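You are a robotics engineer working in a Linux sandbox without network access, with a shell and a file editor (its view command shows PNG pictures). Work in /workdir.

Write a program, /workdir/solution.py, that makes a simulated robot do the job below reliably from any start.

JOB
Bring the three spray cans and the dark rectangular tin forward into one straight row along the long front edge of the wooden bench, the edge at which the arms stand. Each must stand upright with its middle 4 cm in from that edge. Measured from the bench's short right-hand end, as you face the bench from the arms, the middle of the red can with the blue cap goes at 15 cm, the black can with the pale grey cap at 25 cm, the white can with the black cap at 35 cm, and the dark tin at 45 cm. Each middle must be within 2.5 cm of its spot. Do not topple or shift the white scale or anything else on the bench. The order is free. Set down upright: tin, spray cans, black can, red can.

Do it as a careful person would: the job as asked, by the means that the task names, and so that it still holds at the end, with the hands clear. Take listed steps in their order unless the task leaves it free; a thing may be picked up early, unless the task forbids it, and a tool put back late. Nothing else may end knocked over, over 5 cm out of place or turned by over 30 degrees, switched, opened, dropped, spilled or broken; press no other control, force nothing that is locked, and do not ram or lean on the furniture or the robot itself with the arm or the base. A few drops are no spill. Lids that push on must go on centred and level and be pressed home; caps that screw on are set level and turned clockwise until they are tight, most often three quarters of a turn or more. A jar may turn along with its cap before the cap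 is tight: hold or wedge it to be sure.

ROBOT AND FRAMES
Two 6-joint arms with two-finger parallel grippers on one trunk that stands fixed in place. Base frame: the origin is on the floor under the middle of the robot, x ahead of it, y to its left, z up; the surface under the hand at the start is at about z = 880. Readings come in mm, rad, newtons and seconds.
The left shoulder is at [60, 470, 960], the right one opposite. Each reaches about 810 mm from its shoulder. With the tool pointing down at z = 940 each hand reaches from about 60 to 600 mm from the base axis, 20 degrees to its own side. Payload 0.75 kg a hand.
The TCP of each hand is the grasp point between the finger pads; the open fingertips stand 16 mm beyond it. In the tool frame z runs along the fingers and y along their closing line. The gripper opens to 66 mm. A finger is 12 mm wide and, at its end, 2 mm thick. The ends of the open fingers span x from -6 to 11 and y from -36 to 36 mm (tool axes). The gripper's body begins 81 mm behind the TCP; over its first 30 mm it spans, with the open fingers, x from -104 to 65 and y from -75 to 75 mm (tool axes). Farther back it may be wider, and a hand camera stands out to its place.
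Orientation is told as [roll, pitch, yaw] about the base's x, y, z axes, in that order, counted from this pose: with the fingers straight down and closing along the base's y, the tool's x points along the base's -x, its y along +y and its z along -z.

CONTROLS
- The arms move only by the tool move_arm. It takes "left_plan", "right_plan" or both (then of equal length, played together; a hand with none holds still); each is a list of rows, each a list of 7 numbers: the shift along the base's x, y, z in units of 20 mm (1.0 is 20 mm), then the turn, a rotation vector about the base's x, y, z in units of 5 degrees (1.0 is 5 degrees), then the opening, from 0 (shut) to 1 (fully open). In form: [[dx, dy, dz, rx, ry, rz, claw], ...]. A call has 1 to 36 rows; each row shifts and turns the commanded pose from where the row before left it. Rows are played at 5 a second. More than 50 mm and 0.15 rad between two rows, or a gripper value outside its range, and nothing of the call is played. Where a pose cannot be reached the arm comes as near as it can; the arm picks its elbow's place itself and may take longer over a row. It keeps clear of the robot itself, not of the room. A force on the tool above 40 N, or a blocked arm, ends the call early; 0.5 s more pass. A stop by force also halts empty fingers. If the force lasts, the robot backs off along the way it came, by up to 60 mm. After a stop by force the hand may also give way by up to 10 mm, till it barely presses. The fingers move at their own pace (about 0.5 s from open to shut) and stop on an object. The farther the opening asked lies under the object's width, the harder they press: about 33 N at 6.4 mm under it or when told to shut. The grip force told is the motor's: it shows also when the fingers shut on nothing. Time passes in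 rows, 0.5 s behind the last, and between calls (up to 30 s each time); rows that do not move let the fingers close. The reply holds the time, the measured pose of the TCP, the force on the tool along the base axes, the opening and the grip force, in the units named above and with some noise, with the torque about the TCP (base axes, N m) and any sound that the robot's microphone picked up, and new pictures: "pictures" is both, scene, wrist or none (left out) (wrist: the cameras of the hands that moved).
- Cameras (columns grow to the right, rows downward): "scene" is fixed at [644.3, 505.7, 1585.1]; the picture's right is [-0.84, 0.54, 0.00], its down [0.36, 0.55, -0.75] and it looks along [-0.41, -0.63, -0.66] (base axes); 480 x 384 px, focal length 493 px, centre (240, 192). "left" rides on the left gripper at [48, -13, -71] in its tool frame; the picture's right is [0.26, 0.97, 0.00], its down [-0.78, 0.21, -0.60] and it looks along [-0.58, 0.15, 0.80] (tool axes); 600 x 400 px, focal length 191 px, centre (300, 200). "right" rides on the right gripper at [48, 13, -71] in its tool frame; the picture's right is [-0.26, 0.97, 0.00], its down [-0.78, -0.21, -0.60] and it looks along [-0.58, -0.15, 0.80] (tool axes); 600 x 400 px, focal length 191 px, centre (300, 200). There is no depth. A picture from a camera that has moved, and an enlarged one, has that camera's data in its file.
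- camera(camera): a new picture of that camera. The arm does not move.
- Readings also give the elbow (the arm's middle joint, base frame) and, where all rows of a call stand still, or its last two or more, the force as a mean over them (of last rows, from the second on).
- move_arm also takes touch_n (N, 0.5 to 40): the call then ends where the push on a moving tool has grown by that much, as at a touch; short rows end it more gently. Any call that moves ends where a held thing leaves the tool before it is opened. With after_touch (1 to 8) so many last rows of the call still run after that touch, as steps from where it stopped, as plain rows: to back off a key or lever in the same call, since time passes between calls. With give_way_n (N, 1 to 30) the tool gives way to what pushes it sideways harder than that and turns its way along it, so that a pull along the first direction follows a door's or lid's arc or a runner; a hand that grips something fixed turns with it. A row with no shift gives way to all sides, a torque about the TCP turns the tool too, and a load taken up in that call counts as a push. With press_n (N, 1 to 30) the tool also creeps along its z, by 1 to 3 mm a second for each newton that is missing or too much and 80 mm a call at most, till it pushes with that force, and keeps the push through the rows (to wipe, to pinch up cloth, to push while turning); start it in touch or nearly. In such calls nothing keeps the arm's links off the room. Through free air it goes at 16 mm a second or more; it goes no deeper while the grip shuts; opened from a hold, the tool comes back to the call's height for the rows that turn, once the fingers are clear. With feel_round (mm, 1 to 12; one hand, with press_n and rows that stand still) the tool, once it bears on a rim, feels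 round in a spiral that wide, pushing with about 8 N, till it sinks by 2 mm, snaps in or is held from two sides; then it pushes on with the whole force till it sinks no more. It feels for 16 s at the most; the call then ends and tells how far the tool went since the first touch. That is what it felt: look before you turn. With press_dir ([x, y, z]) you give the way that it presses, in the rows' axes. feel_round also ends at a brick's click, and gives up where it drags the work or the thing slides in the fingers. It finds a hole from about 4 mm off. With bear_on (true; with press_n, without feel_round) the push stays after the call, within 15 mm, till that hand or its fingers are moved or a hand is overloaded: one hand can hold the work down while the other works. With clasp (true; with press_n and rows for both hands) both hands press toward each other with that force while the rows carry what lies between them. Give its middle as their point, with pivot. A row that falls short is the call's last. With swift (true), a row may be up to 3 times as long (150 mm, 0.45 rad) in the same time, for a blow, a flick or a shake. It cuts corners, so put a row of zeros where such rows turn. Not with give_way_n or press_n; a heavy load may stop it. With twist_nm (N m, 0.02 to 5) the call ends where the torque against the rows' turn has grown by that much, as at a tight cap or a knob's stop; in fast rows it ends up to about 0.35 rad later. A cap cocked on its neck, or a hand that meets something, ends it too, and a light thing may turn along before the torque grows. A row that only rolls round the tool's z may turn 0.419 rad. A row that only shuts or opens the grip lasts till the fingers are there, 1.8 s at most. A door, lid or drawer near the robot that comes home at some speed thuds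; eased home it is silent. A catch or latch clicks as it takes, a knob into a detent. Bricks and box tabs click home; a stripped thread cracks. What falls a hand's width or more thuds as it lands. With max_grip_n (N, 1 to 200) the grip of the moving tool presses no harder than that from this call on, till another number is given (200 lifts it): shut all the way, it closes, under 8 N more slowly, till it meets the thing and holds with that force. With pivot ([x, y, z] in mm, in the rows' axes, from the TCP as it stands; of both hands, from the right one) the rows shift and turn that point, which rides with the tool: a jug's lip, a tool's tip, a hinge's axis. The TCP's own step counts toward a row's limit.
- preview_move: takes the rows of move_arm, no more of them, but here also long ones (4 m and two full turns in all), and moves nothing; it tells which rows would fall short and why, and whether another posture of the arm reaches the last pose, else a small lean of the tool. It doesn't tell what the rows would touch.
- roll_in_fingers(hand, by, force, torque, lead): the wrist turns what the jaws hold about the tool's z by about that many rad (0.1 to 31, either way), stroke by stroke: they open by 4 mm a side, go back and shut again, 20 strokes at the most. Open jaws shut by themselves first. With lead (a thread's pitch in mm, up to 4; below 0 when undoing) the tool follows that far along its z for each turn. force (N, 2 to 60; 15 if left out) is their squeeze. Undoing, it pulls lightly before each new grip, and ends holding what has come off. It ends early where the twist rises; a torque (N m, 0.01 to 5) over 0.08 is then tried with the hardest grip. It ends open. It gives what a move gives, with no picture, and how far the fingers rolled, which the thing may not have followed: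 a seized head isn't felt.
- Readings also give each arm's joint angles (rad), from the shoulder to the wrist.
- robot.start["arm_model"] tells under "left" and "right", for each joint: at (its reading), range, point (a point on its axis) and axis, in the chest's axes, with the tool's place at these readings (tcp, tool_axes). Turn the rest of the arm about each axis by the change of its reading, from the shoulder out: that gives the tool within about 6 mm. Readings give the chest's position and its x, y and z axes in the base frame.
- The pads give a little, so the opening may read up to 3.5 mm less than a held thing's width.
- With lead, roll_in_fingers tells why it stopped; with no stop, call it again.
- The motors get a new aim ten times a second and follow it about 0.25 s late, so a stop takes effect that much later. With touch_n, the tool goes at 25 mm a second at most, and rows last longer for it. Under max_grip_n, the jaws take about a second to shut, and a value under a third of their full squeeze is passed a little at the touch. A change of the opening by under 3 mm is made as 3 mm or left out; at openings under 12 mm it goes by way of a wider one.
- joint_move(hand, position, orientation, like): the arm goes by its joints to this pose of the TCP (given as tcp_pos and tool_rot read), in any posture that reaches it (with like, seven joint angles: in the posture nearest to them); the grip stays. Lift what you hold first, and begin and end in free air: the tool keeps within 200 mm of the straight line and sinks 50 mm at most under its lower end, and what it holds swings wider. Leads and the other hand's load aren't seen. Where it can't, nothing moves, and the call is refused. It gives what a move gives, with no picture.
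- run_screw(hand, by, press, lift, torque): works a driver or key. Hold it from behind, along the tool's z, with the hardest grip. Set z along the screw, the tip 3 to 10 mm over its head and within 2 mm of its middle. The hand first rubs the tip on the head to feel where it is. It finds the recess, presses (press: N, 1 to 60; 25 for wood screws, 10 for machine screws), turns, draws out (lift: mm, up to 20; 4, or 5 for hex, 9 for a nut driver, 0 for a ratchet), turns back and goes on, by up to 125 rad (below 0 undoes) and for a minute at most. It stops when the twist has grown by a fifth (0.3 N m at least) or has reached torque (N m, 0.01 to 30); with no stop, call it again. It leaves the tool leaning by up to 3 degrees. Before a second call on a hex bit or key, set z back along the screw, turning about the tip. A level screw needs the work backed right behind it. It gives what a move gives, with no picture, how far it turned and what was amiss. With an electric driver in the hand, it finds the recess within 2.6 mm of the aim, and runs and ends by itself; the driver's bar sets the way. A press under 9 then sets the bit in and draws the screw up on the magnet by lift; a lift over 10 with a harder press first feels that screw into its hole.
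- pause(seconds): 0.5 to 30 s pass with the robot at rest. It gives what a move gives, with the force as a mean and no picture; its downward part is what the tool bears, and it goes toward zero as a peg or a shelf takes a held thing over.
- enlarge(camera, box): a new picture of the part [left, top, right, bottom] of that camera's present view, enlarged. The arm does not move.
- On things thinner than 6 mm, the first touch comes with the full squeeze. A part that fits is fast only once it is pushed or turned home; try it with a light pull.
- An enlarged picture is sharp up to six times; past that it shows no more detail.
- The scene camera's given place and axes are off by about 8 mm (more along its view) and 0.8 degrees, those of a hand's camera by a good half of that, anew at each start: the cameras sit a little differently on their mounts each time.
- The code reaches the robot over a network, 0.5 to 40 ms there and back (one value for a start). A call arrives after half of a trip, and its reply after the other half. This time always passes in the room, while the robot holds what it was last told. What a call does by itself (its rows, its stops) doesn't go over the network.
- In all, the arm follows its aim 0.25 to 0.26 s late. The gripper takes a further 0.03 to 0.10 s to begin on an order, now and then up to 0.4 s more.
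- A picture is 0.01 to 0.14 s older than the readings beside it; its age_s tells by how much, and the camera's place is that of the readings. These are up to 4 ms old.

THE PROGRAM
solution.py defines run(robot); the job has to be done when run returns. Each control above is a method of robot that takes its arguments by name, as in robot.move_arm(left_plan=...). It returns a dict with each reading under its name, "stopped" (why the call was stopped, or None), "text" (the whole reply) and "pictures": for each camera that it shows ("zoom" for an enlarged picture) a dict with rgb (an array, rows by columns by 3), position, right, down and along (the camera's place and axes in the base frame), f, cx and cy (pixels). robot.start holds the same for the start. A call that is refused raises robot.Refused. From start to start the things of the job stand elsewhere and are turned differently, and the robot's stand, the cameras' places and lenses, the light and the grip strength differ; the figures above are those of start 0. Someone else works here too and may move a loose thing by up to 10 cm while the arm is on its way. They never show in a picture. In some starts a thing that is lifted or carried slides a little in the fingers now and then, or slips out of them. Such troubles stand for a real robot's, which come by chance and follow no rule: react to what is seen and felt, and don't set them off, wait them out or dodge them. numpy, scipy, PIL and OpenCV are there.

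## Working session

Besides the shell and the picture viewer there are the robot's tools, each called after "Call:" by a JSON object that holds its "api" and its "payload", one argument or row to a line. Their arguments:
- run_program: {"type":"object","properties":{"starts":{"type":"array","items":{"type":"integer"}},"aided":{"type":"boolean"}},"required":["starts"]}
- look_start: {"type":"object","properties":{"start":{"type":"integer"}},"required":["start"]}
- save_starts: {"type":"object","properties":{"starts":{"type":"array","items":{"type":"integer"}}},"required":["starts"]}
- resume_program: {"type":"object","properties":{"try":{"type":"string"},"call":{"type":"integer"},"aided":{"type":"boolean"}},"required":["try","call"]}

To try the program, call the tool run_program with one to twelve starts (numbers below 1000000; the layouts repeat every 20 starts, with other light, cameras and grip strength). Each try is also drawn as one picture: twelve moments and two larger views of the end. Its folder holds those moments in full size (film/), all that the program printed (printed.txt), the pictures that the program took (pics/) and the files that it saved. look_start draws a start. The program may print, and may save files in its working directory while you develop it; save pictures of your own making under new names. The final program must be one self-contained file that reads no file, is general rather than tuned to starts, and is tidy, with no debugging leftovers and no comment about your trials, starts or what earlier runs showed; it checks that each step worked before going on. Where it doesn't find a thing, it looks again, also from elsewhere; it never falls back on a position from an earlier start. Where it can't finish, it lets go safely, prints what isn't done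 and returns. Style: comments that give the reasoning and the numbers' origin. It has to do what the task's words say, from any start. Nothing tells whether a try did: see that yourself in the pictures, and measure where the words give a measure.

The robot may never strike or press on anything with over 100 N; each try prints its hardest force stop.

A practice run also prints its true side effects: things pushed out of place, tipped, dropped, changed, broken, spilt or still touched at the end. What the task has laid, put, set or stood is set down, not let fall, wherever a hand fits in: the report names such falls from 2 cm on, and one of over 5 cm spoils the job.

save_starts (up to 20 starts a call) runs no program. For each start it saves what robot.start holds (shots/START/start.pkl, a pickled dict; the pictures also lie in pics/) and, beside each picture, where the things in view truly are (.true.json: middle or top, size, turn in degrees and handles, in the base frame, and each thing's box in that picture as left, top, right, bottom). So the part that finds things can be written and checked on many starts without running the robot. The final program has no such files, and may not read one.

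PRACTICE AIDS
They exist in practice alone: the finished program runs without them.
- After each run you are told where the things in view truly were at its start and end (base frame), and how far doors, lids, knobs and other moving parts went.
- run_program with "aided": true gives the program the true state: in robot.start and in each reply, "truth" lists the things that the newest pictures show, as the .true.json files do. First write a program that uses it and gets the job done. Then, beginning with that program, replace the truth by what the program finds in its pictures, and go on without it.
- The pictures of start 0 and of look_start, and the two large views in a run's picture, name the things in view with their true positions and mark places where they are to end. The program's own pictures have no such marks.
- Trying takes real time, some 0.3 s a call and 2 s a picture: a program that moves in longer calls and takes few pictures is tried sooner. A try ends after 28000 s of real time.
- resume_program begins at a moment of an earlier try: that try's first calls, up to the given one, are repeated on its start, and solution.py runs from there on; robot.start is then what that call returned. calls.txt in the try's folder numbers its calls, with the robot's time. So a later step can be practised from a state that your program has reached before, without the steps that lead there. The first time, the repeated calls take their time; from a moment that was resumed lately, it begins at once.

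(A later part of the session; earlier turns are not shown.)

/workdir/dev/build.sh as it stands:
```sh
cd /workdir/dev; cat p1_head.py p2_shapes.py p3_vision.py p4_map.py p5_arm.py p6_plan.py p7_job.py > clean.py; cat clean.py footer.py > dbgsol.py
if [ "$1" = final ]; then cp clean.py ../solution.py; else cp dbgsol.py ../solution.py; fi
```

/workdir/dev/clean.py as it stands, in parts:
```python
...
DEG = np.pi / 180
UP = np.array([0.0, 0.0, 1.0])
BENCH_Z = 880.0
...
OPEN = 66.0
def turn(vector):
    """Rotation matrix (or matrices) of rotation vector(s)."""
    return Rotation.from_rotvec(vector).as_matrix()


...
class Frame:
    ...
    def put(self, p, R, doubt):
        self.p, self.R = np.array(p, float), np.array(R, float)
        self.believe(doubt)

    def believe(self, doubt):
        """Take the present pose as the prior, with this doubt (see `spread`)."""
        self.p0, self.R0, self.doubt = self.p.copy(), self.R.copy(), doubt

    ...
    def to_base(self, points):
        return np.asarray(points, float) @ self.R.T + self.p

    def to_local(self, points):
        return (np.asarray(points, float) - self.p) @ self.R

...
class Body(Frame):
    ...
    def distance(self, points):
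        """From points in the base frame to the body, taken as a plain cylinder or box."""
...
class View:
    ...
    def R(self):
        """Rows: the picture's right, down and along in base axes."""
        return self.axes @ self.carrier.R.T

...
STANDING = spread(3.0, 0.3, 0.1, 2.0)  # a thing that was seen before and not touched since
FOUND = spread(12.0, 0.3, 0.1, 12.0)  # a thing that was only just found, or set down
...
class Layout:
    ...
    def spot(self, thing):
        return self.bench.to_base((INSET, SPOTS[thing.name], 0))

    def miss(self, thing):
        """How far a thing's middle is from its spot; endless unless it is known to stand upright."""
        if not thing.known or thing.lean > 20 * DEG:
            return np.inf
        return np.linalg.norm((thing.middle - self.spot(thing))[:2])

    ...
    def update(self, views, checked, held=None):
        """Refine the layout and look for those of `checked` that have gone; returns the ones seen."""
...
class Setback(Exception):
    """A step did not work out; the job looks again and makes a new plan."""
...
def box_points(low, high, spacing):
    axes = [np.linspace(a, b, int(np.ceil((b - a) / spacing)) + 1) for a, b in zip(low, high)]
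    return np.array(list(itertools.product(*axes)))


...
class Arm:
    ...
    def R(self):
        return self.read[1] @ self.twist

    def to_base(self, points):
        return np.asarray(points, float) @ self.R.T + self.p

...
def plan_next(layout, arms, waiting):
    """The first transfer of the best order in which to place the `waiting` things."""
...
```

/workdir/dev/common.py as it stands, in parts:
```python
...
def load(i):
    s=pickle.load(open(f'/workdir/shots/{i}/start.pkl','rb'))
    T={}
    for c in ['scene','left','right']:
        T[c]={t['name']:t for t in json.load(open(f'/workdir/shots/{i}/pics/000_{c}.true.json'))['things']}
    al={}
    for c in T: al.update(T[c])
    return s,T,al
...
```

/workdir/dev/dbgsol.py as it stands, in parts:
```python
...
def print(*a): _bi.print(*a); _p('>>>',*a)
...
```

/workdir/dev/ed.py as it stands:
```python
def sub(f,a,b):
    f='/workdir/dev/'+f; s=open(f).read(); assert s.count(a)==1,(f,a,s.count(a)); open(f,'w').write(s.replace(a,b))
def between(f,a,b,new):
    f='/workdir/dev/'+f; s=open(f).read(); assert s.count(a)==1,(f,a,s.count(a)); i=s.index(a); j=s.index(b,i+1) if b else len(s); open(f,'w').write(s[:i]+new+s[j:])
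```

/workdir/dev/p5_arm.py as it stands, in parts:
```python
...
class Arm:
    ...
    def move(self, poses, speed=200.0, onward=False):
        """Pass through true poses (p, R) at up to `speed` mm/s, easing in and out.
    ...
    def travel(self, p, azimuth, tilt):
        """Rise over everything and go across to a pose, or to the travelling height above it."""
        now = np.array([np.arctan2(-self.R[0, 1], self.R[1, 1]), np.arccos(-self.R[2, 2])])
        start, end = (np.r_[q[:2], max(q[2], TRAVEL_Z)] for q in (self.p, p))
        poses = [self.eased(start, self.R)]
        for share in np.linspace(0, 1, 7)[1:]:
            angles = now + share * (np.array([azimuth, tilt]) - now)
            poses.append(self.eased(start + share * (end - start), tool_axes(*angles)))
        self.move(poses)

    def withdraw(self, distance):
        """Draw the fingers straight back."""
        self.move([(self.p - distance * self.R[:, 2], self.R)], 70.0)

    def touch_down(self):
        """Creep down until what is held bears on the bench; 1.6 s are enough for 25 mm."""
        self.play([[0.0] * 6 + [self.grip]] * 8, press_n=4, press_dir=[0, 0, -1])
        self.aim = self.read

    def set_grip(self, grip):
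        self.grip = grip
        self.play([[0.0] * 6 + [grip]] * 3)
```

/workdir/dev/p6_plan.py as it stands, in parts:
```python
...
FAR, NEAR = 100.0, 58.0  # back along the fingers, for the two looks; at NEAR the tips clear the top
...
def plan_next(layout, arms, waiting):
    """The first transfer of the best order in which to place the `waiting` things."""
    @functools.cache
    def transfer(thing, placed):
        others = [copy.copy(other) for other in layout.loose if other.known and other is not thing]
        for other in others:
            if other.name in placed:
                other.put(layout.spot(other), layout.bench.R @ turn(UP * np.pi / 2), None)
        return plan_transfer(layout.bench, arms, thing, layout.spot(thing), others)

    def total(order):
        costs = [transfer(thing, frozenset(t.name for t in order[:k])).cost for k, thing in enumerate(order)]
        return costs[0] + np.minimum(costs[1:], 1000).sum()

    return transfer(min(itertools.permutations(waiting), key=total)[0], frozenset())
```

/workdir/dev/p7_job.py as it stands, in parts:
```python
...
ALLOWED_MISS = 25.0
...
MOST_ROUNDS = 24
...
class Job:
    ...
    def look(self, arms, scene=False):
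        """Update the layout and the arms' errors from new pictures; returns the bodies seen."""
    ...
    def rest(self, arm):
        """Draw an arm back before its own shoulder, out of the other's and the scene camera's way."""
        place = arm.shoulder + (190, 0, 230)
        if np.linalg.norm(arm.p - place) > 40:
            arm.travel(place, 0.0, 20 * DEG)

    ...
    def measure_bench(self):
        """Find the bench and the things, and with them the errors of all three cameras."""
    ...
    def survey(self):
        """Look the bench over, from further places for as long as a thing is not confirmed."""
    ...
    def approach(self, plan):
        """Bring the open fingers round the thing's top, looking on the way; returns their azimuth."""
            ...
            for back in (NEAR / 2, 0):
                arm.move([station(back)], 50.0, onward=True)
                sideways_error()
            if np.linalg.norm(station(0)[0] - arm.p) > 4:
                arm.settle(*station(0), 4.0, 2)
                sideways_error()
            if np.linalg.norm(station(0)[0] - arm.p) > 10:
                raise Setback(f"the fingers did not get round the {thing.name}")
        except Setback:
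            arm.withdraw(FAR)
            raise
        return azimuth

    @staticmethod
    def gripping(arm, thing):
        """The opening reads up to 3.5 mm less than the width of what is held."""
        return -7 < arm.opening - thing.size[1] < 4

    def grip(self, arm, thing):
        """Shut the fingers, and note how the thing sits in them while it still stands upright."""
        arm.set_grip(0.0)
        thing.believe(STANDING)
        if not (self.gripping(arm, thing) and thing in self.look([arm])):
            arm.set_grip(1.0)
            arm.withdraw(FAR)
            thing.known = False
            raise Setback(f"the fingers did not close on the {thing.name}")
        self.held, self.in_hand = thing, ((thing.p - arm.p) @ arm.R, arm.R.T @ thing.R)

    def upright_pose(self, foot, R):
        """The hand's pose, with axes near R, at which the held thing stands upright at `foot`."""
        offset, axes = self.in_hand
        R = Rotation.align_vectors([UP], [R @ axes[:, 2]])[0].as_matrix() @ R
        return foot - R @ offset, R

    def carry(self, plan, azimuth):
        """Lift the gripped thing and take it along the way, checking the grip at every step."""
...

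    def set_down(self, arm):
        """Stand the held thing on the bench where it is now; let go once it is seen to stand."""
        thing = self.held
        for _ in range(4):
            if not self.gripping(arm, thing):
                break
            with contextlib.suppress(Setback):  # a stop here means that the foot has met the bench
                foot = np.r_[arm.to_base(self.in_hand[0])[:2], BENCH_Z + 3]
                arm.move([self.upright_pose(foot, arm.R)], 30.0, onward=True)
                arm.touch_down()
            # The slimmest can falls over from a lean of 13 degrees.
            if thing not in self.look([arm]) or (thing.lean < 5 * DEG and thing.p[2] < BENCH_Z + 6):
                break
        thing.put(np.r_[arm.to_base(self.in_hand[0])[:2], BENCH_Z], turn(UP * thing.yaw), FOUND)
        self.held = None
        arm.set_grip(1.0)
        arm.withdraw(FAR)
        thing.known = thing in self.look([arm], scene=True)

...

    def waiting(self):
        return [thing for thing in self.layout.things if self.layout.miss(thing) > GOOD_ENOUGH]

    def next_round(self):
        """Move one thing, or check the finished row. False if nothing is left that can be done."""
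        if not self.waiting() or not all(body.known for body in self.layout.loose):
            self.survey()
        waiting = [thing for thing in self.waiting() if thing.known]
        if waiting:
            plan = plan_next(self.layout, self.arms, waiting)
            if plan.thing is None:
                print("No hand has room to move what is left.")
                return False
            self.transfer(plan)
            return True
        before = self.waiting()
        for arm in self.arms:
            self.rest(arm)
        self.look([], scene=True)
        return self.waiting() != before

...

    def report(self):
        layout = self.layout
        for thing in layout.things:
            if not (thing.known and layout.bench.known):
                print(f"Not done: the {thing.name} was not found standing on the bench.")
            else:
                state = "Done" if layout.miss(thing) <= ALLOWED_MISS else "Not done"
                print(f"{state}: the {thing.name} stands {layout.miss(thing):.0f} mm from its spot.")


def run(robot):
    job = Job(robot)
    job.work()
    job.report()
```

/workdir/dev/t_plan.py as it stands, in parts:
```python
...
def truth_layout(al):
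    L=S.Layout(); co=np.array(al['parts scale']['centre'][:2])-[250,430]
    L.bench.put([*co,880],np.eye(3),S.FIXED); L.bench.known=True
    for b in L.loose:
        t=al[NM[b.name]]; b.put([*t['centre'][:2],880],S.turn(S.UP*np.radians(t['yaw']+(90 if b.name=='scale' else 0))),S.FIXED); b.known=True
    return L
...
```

```bash
cd /workdir; cat > dev/scan.py <<'E'
import pickle,sys,glob,numpy as np
NM=['leak finder can','cutting oil can','primer spray can','chalk line tin','parts scale']
for d in sorted(sum([glob.glob('/workdir/runs/'+a+'*') for a in sys.argv[1:]],[])):
    try: log=pickle.load(open(d+'/log.pkl','rb'))
    except Exception: continue
    last={}; out=[]; st={}
    for i,(n,k,r) in enumerate(log):
        st.update({k:v for k,v in r.items() if k.endswith(('tcp_pos','width'))})
        for t in r.get('truth',[]):
            if t['name'] not in NM: continue
            c=np.array(t['centre'],float)
            near=min(np.linalg.norm((np.array(st[h+'_tcp_pos'])-c)[:2]) for h in('left','right'))
            shut=min(st['left_gripper_width'],st['right_gripper_width'])<60
            if t['name'] in last:
                j,c0,near0=last[t['name']]
                if np.linalg.norm(c-c0)>4 and not(shut and near<40) and not near0<40: out.append(f"{t['name']} #{j}->{i} {c0}->{c}")
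            last[t['name']]=(i,c,near)
    print(d.split('/')[-1],out)
E
python3 dev/scan.py 006 007 008 009 010
```

```text
007_start2 []
007_start7 []
008_start1 []
008_start11 []
008_start2 []
008_start3 []
008_start5 []
008_start7 []
009_start1 []
009_start3 []
009_start4 []
009_start6 []
009_start8 []
009_start9 []
010_start10 []
010_start12 []
010_start13 []
010_start14 []
010_start15 []
010_start16 []
010_start17 []
010_start18 []
```

```bash
cd /workdir; cat dev/t_plan.py dev/common.py; python3 - <<'E'
import json
for s in range(20):
    t=json.load(open(f'/workdir/shots/{s}/pics/000_scene.true.json')) if __import__('os').path.exists(f'/workdir/shots/{s}/pics/000_scene.true.json') else None
    if t is None:
        import glob; print(glob.glob(f'/workdir/shots/{s}/pics/*')); break
    L=t if isinstance(t,list) else t['things']
    print(s,[(x['name'][:6],[int(v) for v in x.get('centre',x.get('middle',[0,0]))[:2]]) for x in L if x['name'] in ('leak finder can','cutting oil can','primer spray can','chalk line tin','parts scale')])
E
```

```text
from common import *
import clean as S, time, sys, types
NM={'red can':'leak finder can','black can':'cutting oil can','white can':'primer spray can','tin':'chalk line tin','scale':'parts scale'}
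def truth_layout(al):
    L=S.Layout(); co=np.array(al['parts scale']['centre'][:2])-[250,430]
    L.bench.put([*co,880],np.eye(3),S.FIXED); L.bench.known=True
    for b in L.loose:
        t=al[NM[b.name]]; b.put([*t['centre'][:2],880],S.turn(S.UP*np.radians(t['yaw']+(90 if b.name=='scale' else 0))),S.FIXED); b.known=True
    return L
if __name__=='__main__':
  for i in range(20):
    s,T,al=load(i); L=truth_layout(al); rb=types.SimpleNamespace(start=s); arms=[S.Arm(rb,'right'),S.Arm(rb,'left')]
    W=list(L.things); t0=time.time(); o=''
    while W:
        p=S.plan_next(L,arms,W)
        if not np.isfinite(p.cost): o+=' FAIL'; break
        o+=f" | {p.thing.name[:3]} {p.arm.side[0]} c{p.cost:.1f} t{p.tilt/S.DEG:.0f} {p.pick/S.DEG:.0f}>{p.place/S.DEG:.0f} n{len(p.way)}"
        p.thing.put(L.spot(p.thing),S.turn(S.UP*p.place),None); W.remove(p.thing)
    print(i,f'{time.time()-t0:.0f}s',o)
import pickle, json, numpy as np, cv2
from PIL import Image
from scipy.spatial.transform import Rotation as Rot
def load(i):
    s=pickle.load(open(f'/workdir/shots/{i}/start.pkl','rb'))
    T={}
    for c in ['scene','left','right']:
        T[c]={t['name']:t for t in json.load(open(f'/workdir/shots/{i}/pics/000_{c}.true.json'))['things']}
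    al={}
    for c in T: al.update(T[c])
    return s,T,al
def proj(p,X,R=None,C=None):
    if R is None: R=np.array([p['right'],p['down'],p['along']])
    if C is None: C=np.array(p['position'])
    q=(np.asarray(X,float)-C)@R.T
    return np.stack([p['cx']+p['f']*q[...,0]/q[...,2],p['cy']+p['f']*q[...,1]/q[...,2]],-1)
0 [('chalk ', [386, 230]), ('primer', [435, -127]), ('cuttin', [496, -256]), ('leak f', [424, -354]), ('parts ', [500, 30])]
1 [('chalk ', [381, 250]), ('primer', [440, -72]), ('cuttin', [487, -198]), ('leak f', [411, -254]), ('parts ', [500, 80])]
2 [('chalk ', [364, 226]), ('primer', [402, -174]), ('cuttin', [480, -261]), ('leak f', [402, -337]), ('parts ', [500, 30])]
3 [('chalk ', [433, 317]), ('primer', [456, -62]), ('cuttin', [540, -130]), ('leak f', [467, -168]), ('parts ', [550, 130])]
4 [('chalk ', [423, 299]), ('primer', [456, -116]), ('cuttin', [506, -207]), ('leak f', [476, -289]), ('parts ', [550, 80])]
5 [('chalk ', [396, 179]), ('primer', [400, -121]), ('cuttin', [485, -197]), ('leak f', [421, -325]), ('parts ', [500, 30])]
6 [('chalk ', [490, 310]), ('primer', [513, -68]), ('cuttin', [558, -168]), ('leak f', [529, -243]), ('parts ', [600, 80])]
7 [('chalk ', [433, 293]), ('primer', [469, -11]), ('cuttin', [498, -130]), ('leak f', [469, -253]), ('parts ', [550, 130])]
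8 [('chalk ', [375, 275]), ('primer', [405, -83]), ('cuttin', [490, -180]), ('leak f', [429, -202]), ('parts ', [500, 80])]
9 [('chalk ', [384, 330]), ('primer', [434, -32]), ('cuttin', [495, -171]), ('leak f', [443, -276]), ('parts ', [500, 130])]
10 [('chalk ', [404, 191]), ('primer', [412, -163]), ('cuttin', [477, -252]), ('leak f', [441, -381]), ('parts ', [500, 30])]
11 [('chalk ', [385, 305]), ('primer', [415, -52]), ('cuttin', [482, -139]), ('leak f', [440, -212]), ('parts ', [500, 130])]
12 [('chalk ', [399, 216]), ('primer', [423, -113]), ('cuttin', [455, -226]), ('leak f', [421, -310]), ('parts ', [500, 30])]
13 [('chalk ', [370, 271]), ('primer', [426, -135]), ('cuttin', [459, -224]), ('leak f', [424, -322]), ('parts ', [500, 80])]
14 [('chalk ', [363, 196]), ('primer', [409, -116]), ('cuttin', [486, -250]), ('leak f', [414, -356]), ('parts ', [500, 30])]
15 [('chalk ', [450, 222]), ('primer', [451, -97]), ('cuttin', [514, -192]), ('leak f', [480, -280]), ('parts ', [550, 80])]
16 [('chalk ', [383, 264]), ('primer', [425, -75]), ('cuttin', [474, -201]), ('leak f', [409, -292]), ('parts ', [500, 80])]
17 [('chalk ', [380, 191]), ('primer', [410, -207]), ('cuttin', [490, -230]), ('leak f', [415, -371]), ('parts ', [500, 30])]
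18 [('chalk ', [395, 216]), ('primer', [409, -130]), ('cuttin', [498, -257]), ('leak f', [423, -315]), ('parts ', [500, 80])]
19 [('chalk ', [379, 306]), ('primer', [407, -65]), ('cuttin', [448, -198]), ('leak f', [424, -312]), ('parts ', [500, 80])]
```

```bash
cd /workdir/dev; cat > t_plan2.py <<'E'
from t_plan import *
seed=int(sys.argv[1]); N=int(sys.argv[2]); rng=np.random.default_rng(seed)
def gap(a,b):
    ang=np.linspace(0,2*np.pi,48)
    if a.symmetry:
        pts=S.box_points((-a.size[0]/2,-a.size[1]/2,20),(a.size[0]/2,a.size[1]/2,20.1),6)
    else: pts=np.c_[np.cos(ang)*a.size[0]/2,np.sin(ang)*a.size[0]/2,20+0*ang]
    return b.distance(a.to_base(pts)).min()
fails=0
for n in range(N):
    i=rng.integers(20); s,T,al=load(i); L=truth_layout(al); rb=types.SimpleNamespace(start=s); arms=[S.Arm(rb,'right'),S.Arm(rb,'left')]
    stage=rng.integers(4) if rng.random()<.5 else 0; t0=time.time(); o=''; k=0; ok=False
    while k<10:
        W=[t for t in L.things if L.miss(t)>14]
        if not W: ok=True; break
        if k==stage:
            t=L.things[rng.integers(4)]; p0=t.p.copy(); R0=t.R.copy()
            while True:
                a=rng.uniform(0,6.28); t.p=p0+rng.uniform(30,100)*np.array([np.cos(a),np.sin(a),0]); t.R=S.turn(S.UP*rng.uniform(-.5,.5))@R0
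                q=L.bench.to_local(t.p)
                if q[0]>30 and q[1]>25 and q[0]<380 and min(gap(t,b) for b in L.loose if b is not t)>5: break
            o+=f" MOVE {t.name[:3]}->{q[:2].round()}"; W=[t for t in L.things if L.miss(t)>14]
        p=S.plan_next(L,arms,W); k+=1
        if not np.isfinite(p.cost):
            o+=' FAIL '+str({b.name[:3]:L.bench.to_local(b.p)[:2].round().tolist()+[round(b.yaw/S.DEG)] for b in L.loose}); break
        goal=p.way[-1]
        o+=f" | {p.thing.name[:3]}{'' if np.linalg.norm(goal-L.spot(p.thing))<1 else ' PARK'} {p.arm.side[0]} c{p.cost:.1f} t{p.tilt/S.DEG:.0f} {p.pick/S.DEG:.0f}>{p.place/S.DEG:.0f}"
        p.thing.put(goal,S.turn(S.UP*(p.place-p.pick))@p.thing.R,None)
    fails+=not ok
    if not ok or 'PARK' in o or len(sys.argv)>3: print(i,f'{time.time()-t0:.0f}s',o,flush=True)
print('fails',fails,'of',N)
E
time python3 t_plan.py | cut -c1-170 | head -5; (timeout 500 python3 t_plan2.py 1 60 > /tmp/a.txt &  timeout 500 python3 t_plan2.py 2 60 > /tmp/b.txt; wait); cat /tmp/a.txt /tmp/b.txt
```

```text
0 8s  | tin l c1.5 t25 -94>-94 n3 | whi r c0.6 t25 45>45 n4 | bla r c1.7 t25 15>30 n3 | red r c0.7 t25 45>45 n3
1 8s  | red r c0.4 t25 30>30 n2 | tin l c1.8 t25 -100>-85 n5 | whi r c0.7 t25 60>60 n5 | bla r c4.0 t12 30>45 n2
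2 8s  | tin l c1.2 t25 -92>-92 n4 | whi r c0.6 t25 30>30 n3 | bla r c1.8 t12 45>45 n3 | red r c0.6 t25 45>45 n3
3 8s  | red r c0.5 t25 45>45 n3 | tin l c2.3 t25 -7>-82 n3 | whi r c1.3 t36 45>45 n4 | bla r c7.1 t25 30>30 n3
4 8s  | tin l c2.2 t25 -99>-99 n4 | whi r c1.1 t25 15>45 n2 | bla r c3.6 t36 -30>45 n3 | red r c0.6 t25 45>45 n3
Still running in the background as job /tmp/bash_jobs.1000/a578834ee1f5 (pid 2990).
real	2m53.249s
user	2m26.803s
sys	0m26.540s
```

```bash
cat /tmp/a.txt /tmp/b.txt; cat /tmp/bash_jobs.1000/a578834ee1f5/stderr
```

```text
real	2m53.249s
user	2m26.803s
sys	0m26.540s
```

```bash
cd /workdir/dev; cp p*.py bak1/; cat > /tmp/e.py <<'E'
import sys; sys.path.insert(0,'/workdir/dev')
from ed import *
sub('p5_arm.py','''np.arccos(-self.R[2, 2])])''','''np.arccos(min(-self.R[2, 2], 1))])''')
between('p5_arm.py','    def withdraw(self, distance):','    def touch_down(self):','''    def let_go(self, distance):
        """Open the fingers fully and draw them straight back."""
        for _ in range(3):
            if self.grip == 1.0 and self.opening > OPEN - 2:
                break
            with contextlib.suppress(Setback):  # a stop by force halts the fingers, so ask again
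                self.set_grip(1.0)
        self.move([(self.p - distance * self.R[:, 2], self.R)], 70.0)

''')
E
cat ed.py; python3 /tmp/e.py; tail -25 p5_arm.py
```

```text
def sub(f,a,b):
    f='/workdir/dev/'+f; s=open(f).read(); assert s.count(a)==1,(f,a,s.count(a)); open(f,'w').write(s.replace(a,b))
def between(f,a,b,new):
    f='/workdir/dev/'+f; s=open(f).read(); assert s.count(a)==1,(f,a,s.count(a)); i=s.index(a); j=s.index(b,i+1) if b else len(s); open(f,'w').write(s[:i]+new+s[j:])
        start, end = (np.r_[q[:2], max(q[2], TRAVEL_Z)] for q in (self.p, p))
        poses = [self.eased(start, self.R)]
        for share in np.linspace(0, 1, 7)[1:]:
            angles = now + share * (np.array([azimuth, tilt]) - now)
            poses.append(self.eased(start + share * (end - start), tool_axes(*angles)))
        self.move(poses)

    def let_go(self, distance):
        """Open the fingers fully and draw them straight back."""
        for _ in range(3):
            if self.grip == 1.0 and self.opening > OPEN - 2:
                break
            with contextlib.suppress(Setback):  # a stop by force halts the fingers, so ask again
                self.set_grip(1.0)
        self.move([(self.p - distance * self.R[:, 2], self.R)], 70.0)

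    def touch_down(self):
        """Creep down until what is held bears on the bench; 1.6 s are enough for 25 mm."""
        self.play([[0.0] * 6 + [self.grip]] * 8, press_n=4, press_dir=[0, 0, -1])
        self.aim = self.read

    def set_grip(self, grip):
        self.grip = grip
        self.play([[0.0] * 6 + [grip]] * 3)
```

```bash
cd /workdir/dev; cat > /tmp/e.py <<'E'
import sys; sys.path.insert(0,'/workdir/dev')
from ed import *
f='p7_job.py'
sub(f,'''        except Setback:
            arm.withdraw(FAR)
            raise
        return azimuth
''','''        except Setback:
            arm.let_go(FAR)
            raise
        return azimuth
''')
between(f,'    def grip(self, arm, thing):','    def upright_pose(','''    def grip(self, arm, thing):
        """Shut the fingers, and note how the thing sits in them while it still stands upright."""
        with contextlib.suppress(Setback):  # the opening tells what came of it
            arm.set_grip(0.0)
        thing.believe(STANDING)
        if not (self.gripping(arm, thing) and thing in self.look([arm])):
            thing.known = False
            arm.let_go(FAR)
            raise Setback(f"the fingers did not close on the {thing.name}")
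        self.held, self.in_hand = thing, ((thing.p - arm.p) @ arm.R, arm.R.T @ thing.R)

''')
between(f,'    def set_down(self, arm):','    def waiting(self):','''    def set_down(self, arm, goal):
        """Stand the held thing on the bench below it; let go once it is seen to stand."""
        thing = self.held
        for attempt in range(4):
            if not self.gripping(arm, thing):
                break
            foot = np.r_[arm.to_base(self.in_hand[0])[:2], BENCH_Z + 3]
            if attempt == 0 and np.linalg.norm((foot - goal)[:2]) < 12:
                foot[:2] = goal[:2]  # what the friction left over is made up on the way down
            with contextlib.suppress(Setback):  # a stop here means that the foot has met the bench
                arm.move([self.upright_pose(foot, arm.R)], 30.0, onward=True)
                arm.touch_down()
            # The slimmest can falls over from a lean of 13 degrees.
            if thing not in self.look([arm]) or (thing.lean < 5 * DEG and thing.p[2] < BENCH_Z + 6):
                break
        thing.put(np.r_[arm.to_base(self.in_hand[0])[:2], BENCH_Z], turn(UP * thing.yaw), FOUND)
        self.held = None
        arm.let_go(FAR)
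        thing.known = thing in self.look([arm], scene=True)

    def transfer(self, plan):
        azimuth = self.approach(plan)
        self.grip(plan.arm, plan.thing)
        try:
            self.carry(plan, azimuth)
        finally:
            self.set_down(plan.arm, plan.way[-1])

''')
between(f,'    def next_round(self):','    def report(self):','''    def plan(self):
        waiting = [thing for thing in self.waiting() if thing.known]
        return plan_next(self.layout, self.arms, waiting) if waiting else None

    def next_round(self):
        """Move one thing, or check the finished row. False if nothing is left that can be done."""
        plan = self.plan() if all(body.known for body in self.layout.loose) else None
        if not plan:
            self.survey()
            plan = self.plan()
        if plan:
            self.transfer(plan)
            return True
        # One more look with the hands clear, as something may have been moved in the meantime.
        before = self.waiting()
        for arm in self.arms:
            self.rest(arm)
        self.look([], scene=True)
        return self.waiting() != before

    def work(self):
        if self.measure_bench():
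            for _ in range(MOST_ROUNDS):
                try:
                    if not self.next_round():
                        break
                except (Setback, self.robot.Refused) as setback:
                    print(f"Planning anew: {setback}.")
        for arm in self.arms:
            with contextlib.suppress(Setback):
                self.rest(arm)

''')
between(f,'    def report(self):','def run(robot):','''    def report(self):
        layout = self.layout
        if not layout.bench.known:
            print("Not done: the bench's edges were not found, so nothing was moved.")
            return
        for thing in layout.things:
            miss = layout.miss(thing)
            if np.isfinite(miss):
                state = "Done" if miss <= ALLOWED_MISS else "Not done"
                print(f"{state}: the {thing.name} stands {miss:.0f} mm from its spot.")
            else:
                print(f"Not done: the {thing.name} was not found standing on the bench.")


''')
f='p6_plan.py'
sub(f,'''    """The first transfer of the best order in which to place the `waiting` things."""''','''    """The first transfer of the best order for the `waiting` things; None if no hand has room."""''')
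sub(f,'''    return transfer(min(itertools.permutations(waiting), key=total)[0], frozenset())
''','''    plan = transfer(min(itertools.permutations(waiting), key=total)[0], frozenset())
    return plan if plan.thing else None
''')
sub('t_plan2.py','if not np.isfinite(p.cost):','if p is None:')
sub('t_plan.py','if not np.isfinite(p.cost):','if p is None:')
E
python3 /tmp/e.py; grep -n withdraw p*.py; sh build.sh; python3 -c "import sys; sys.path.insert(0,'/workdir'); import solution"; rm -rf /workdir/__pycache__
```

```text
(no output)
```

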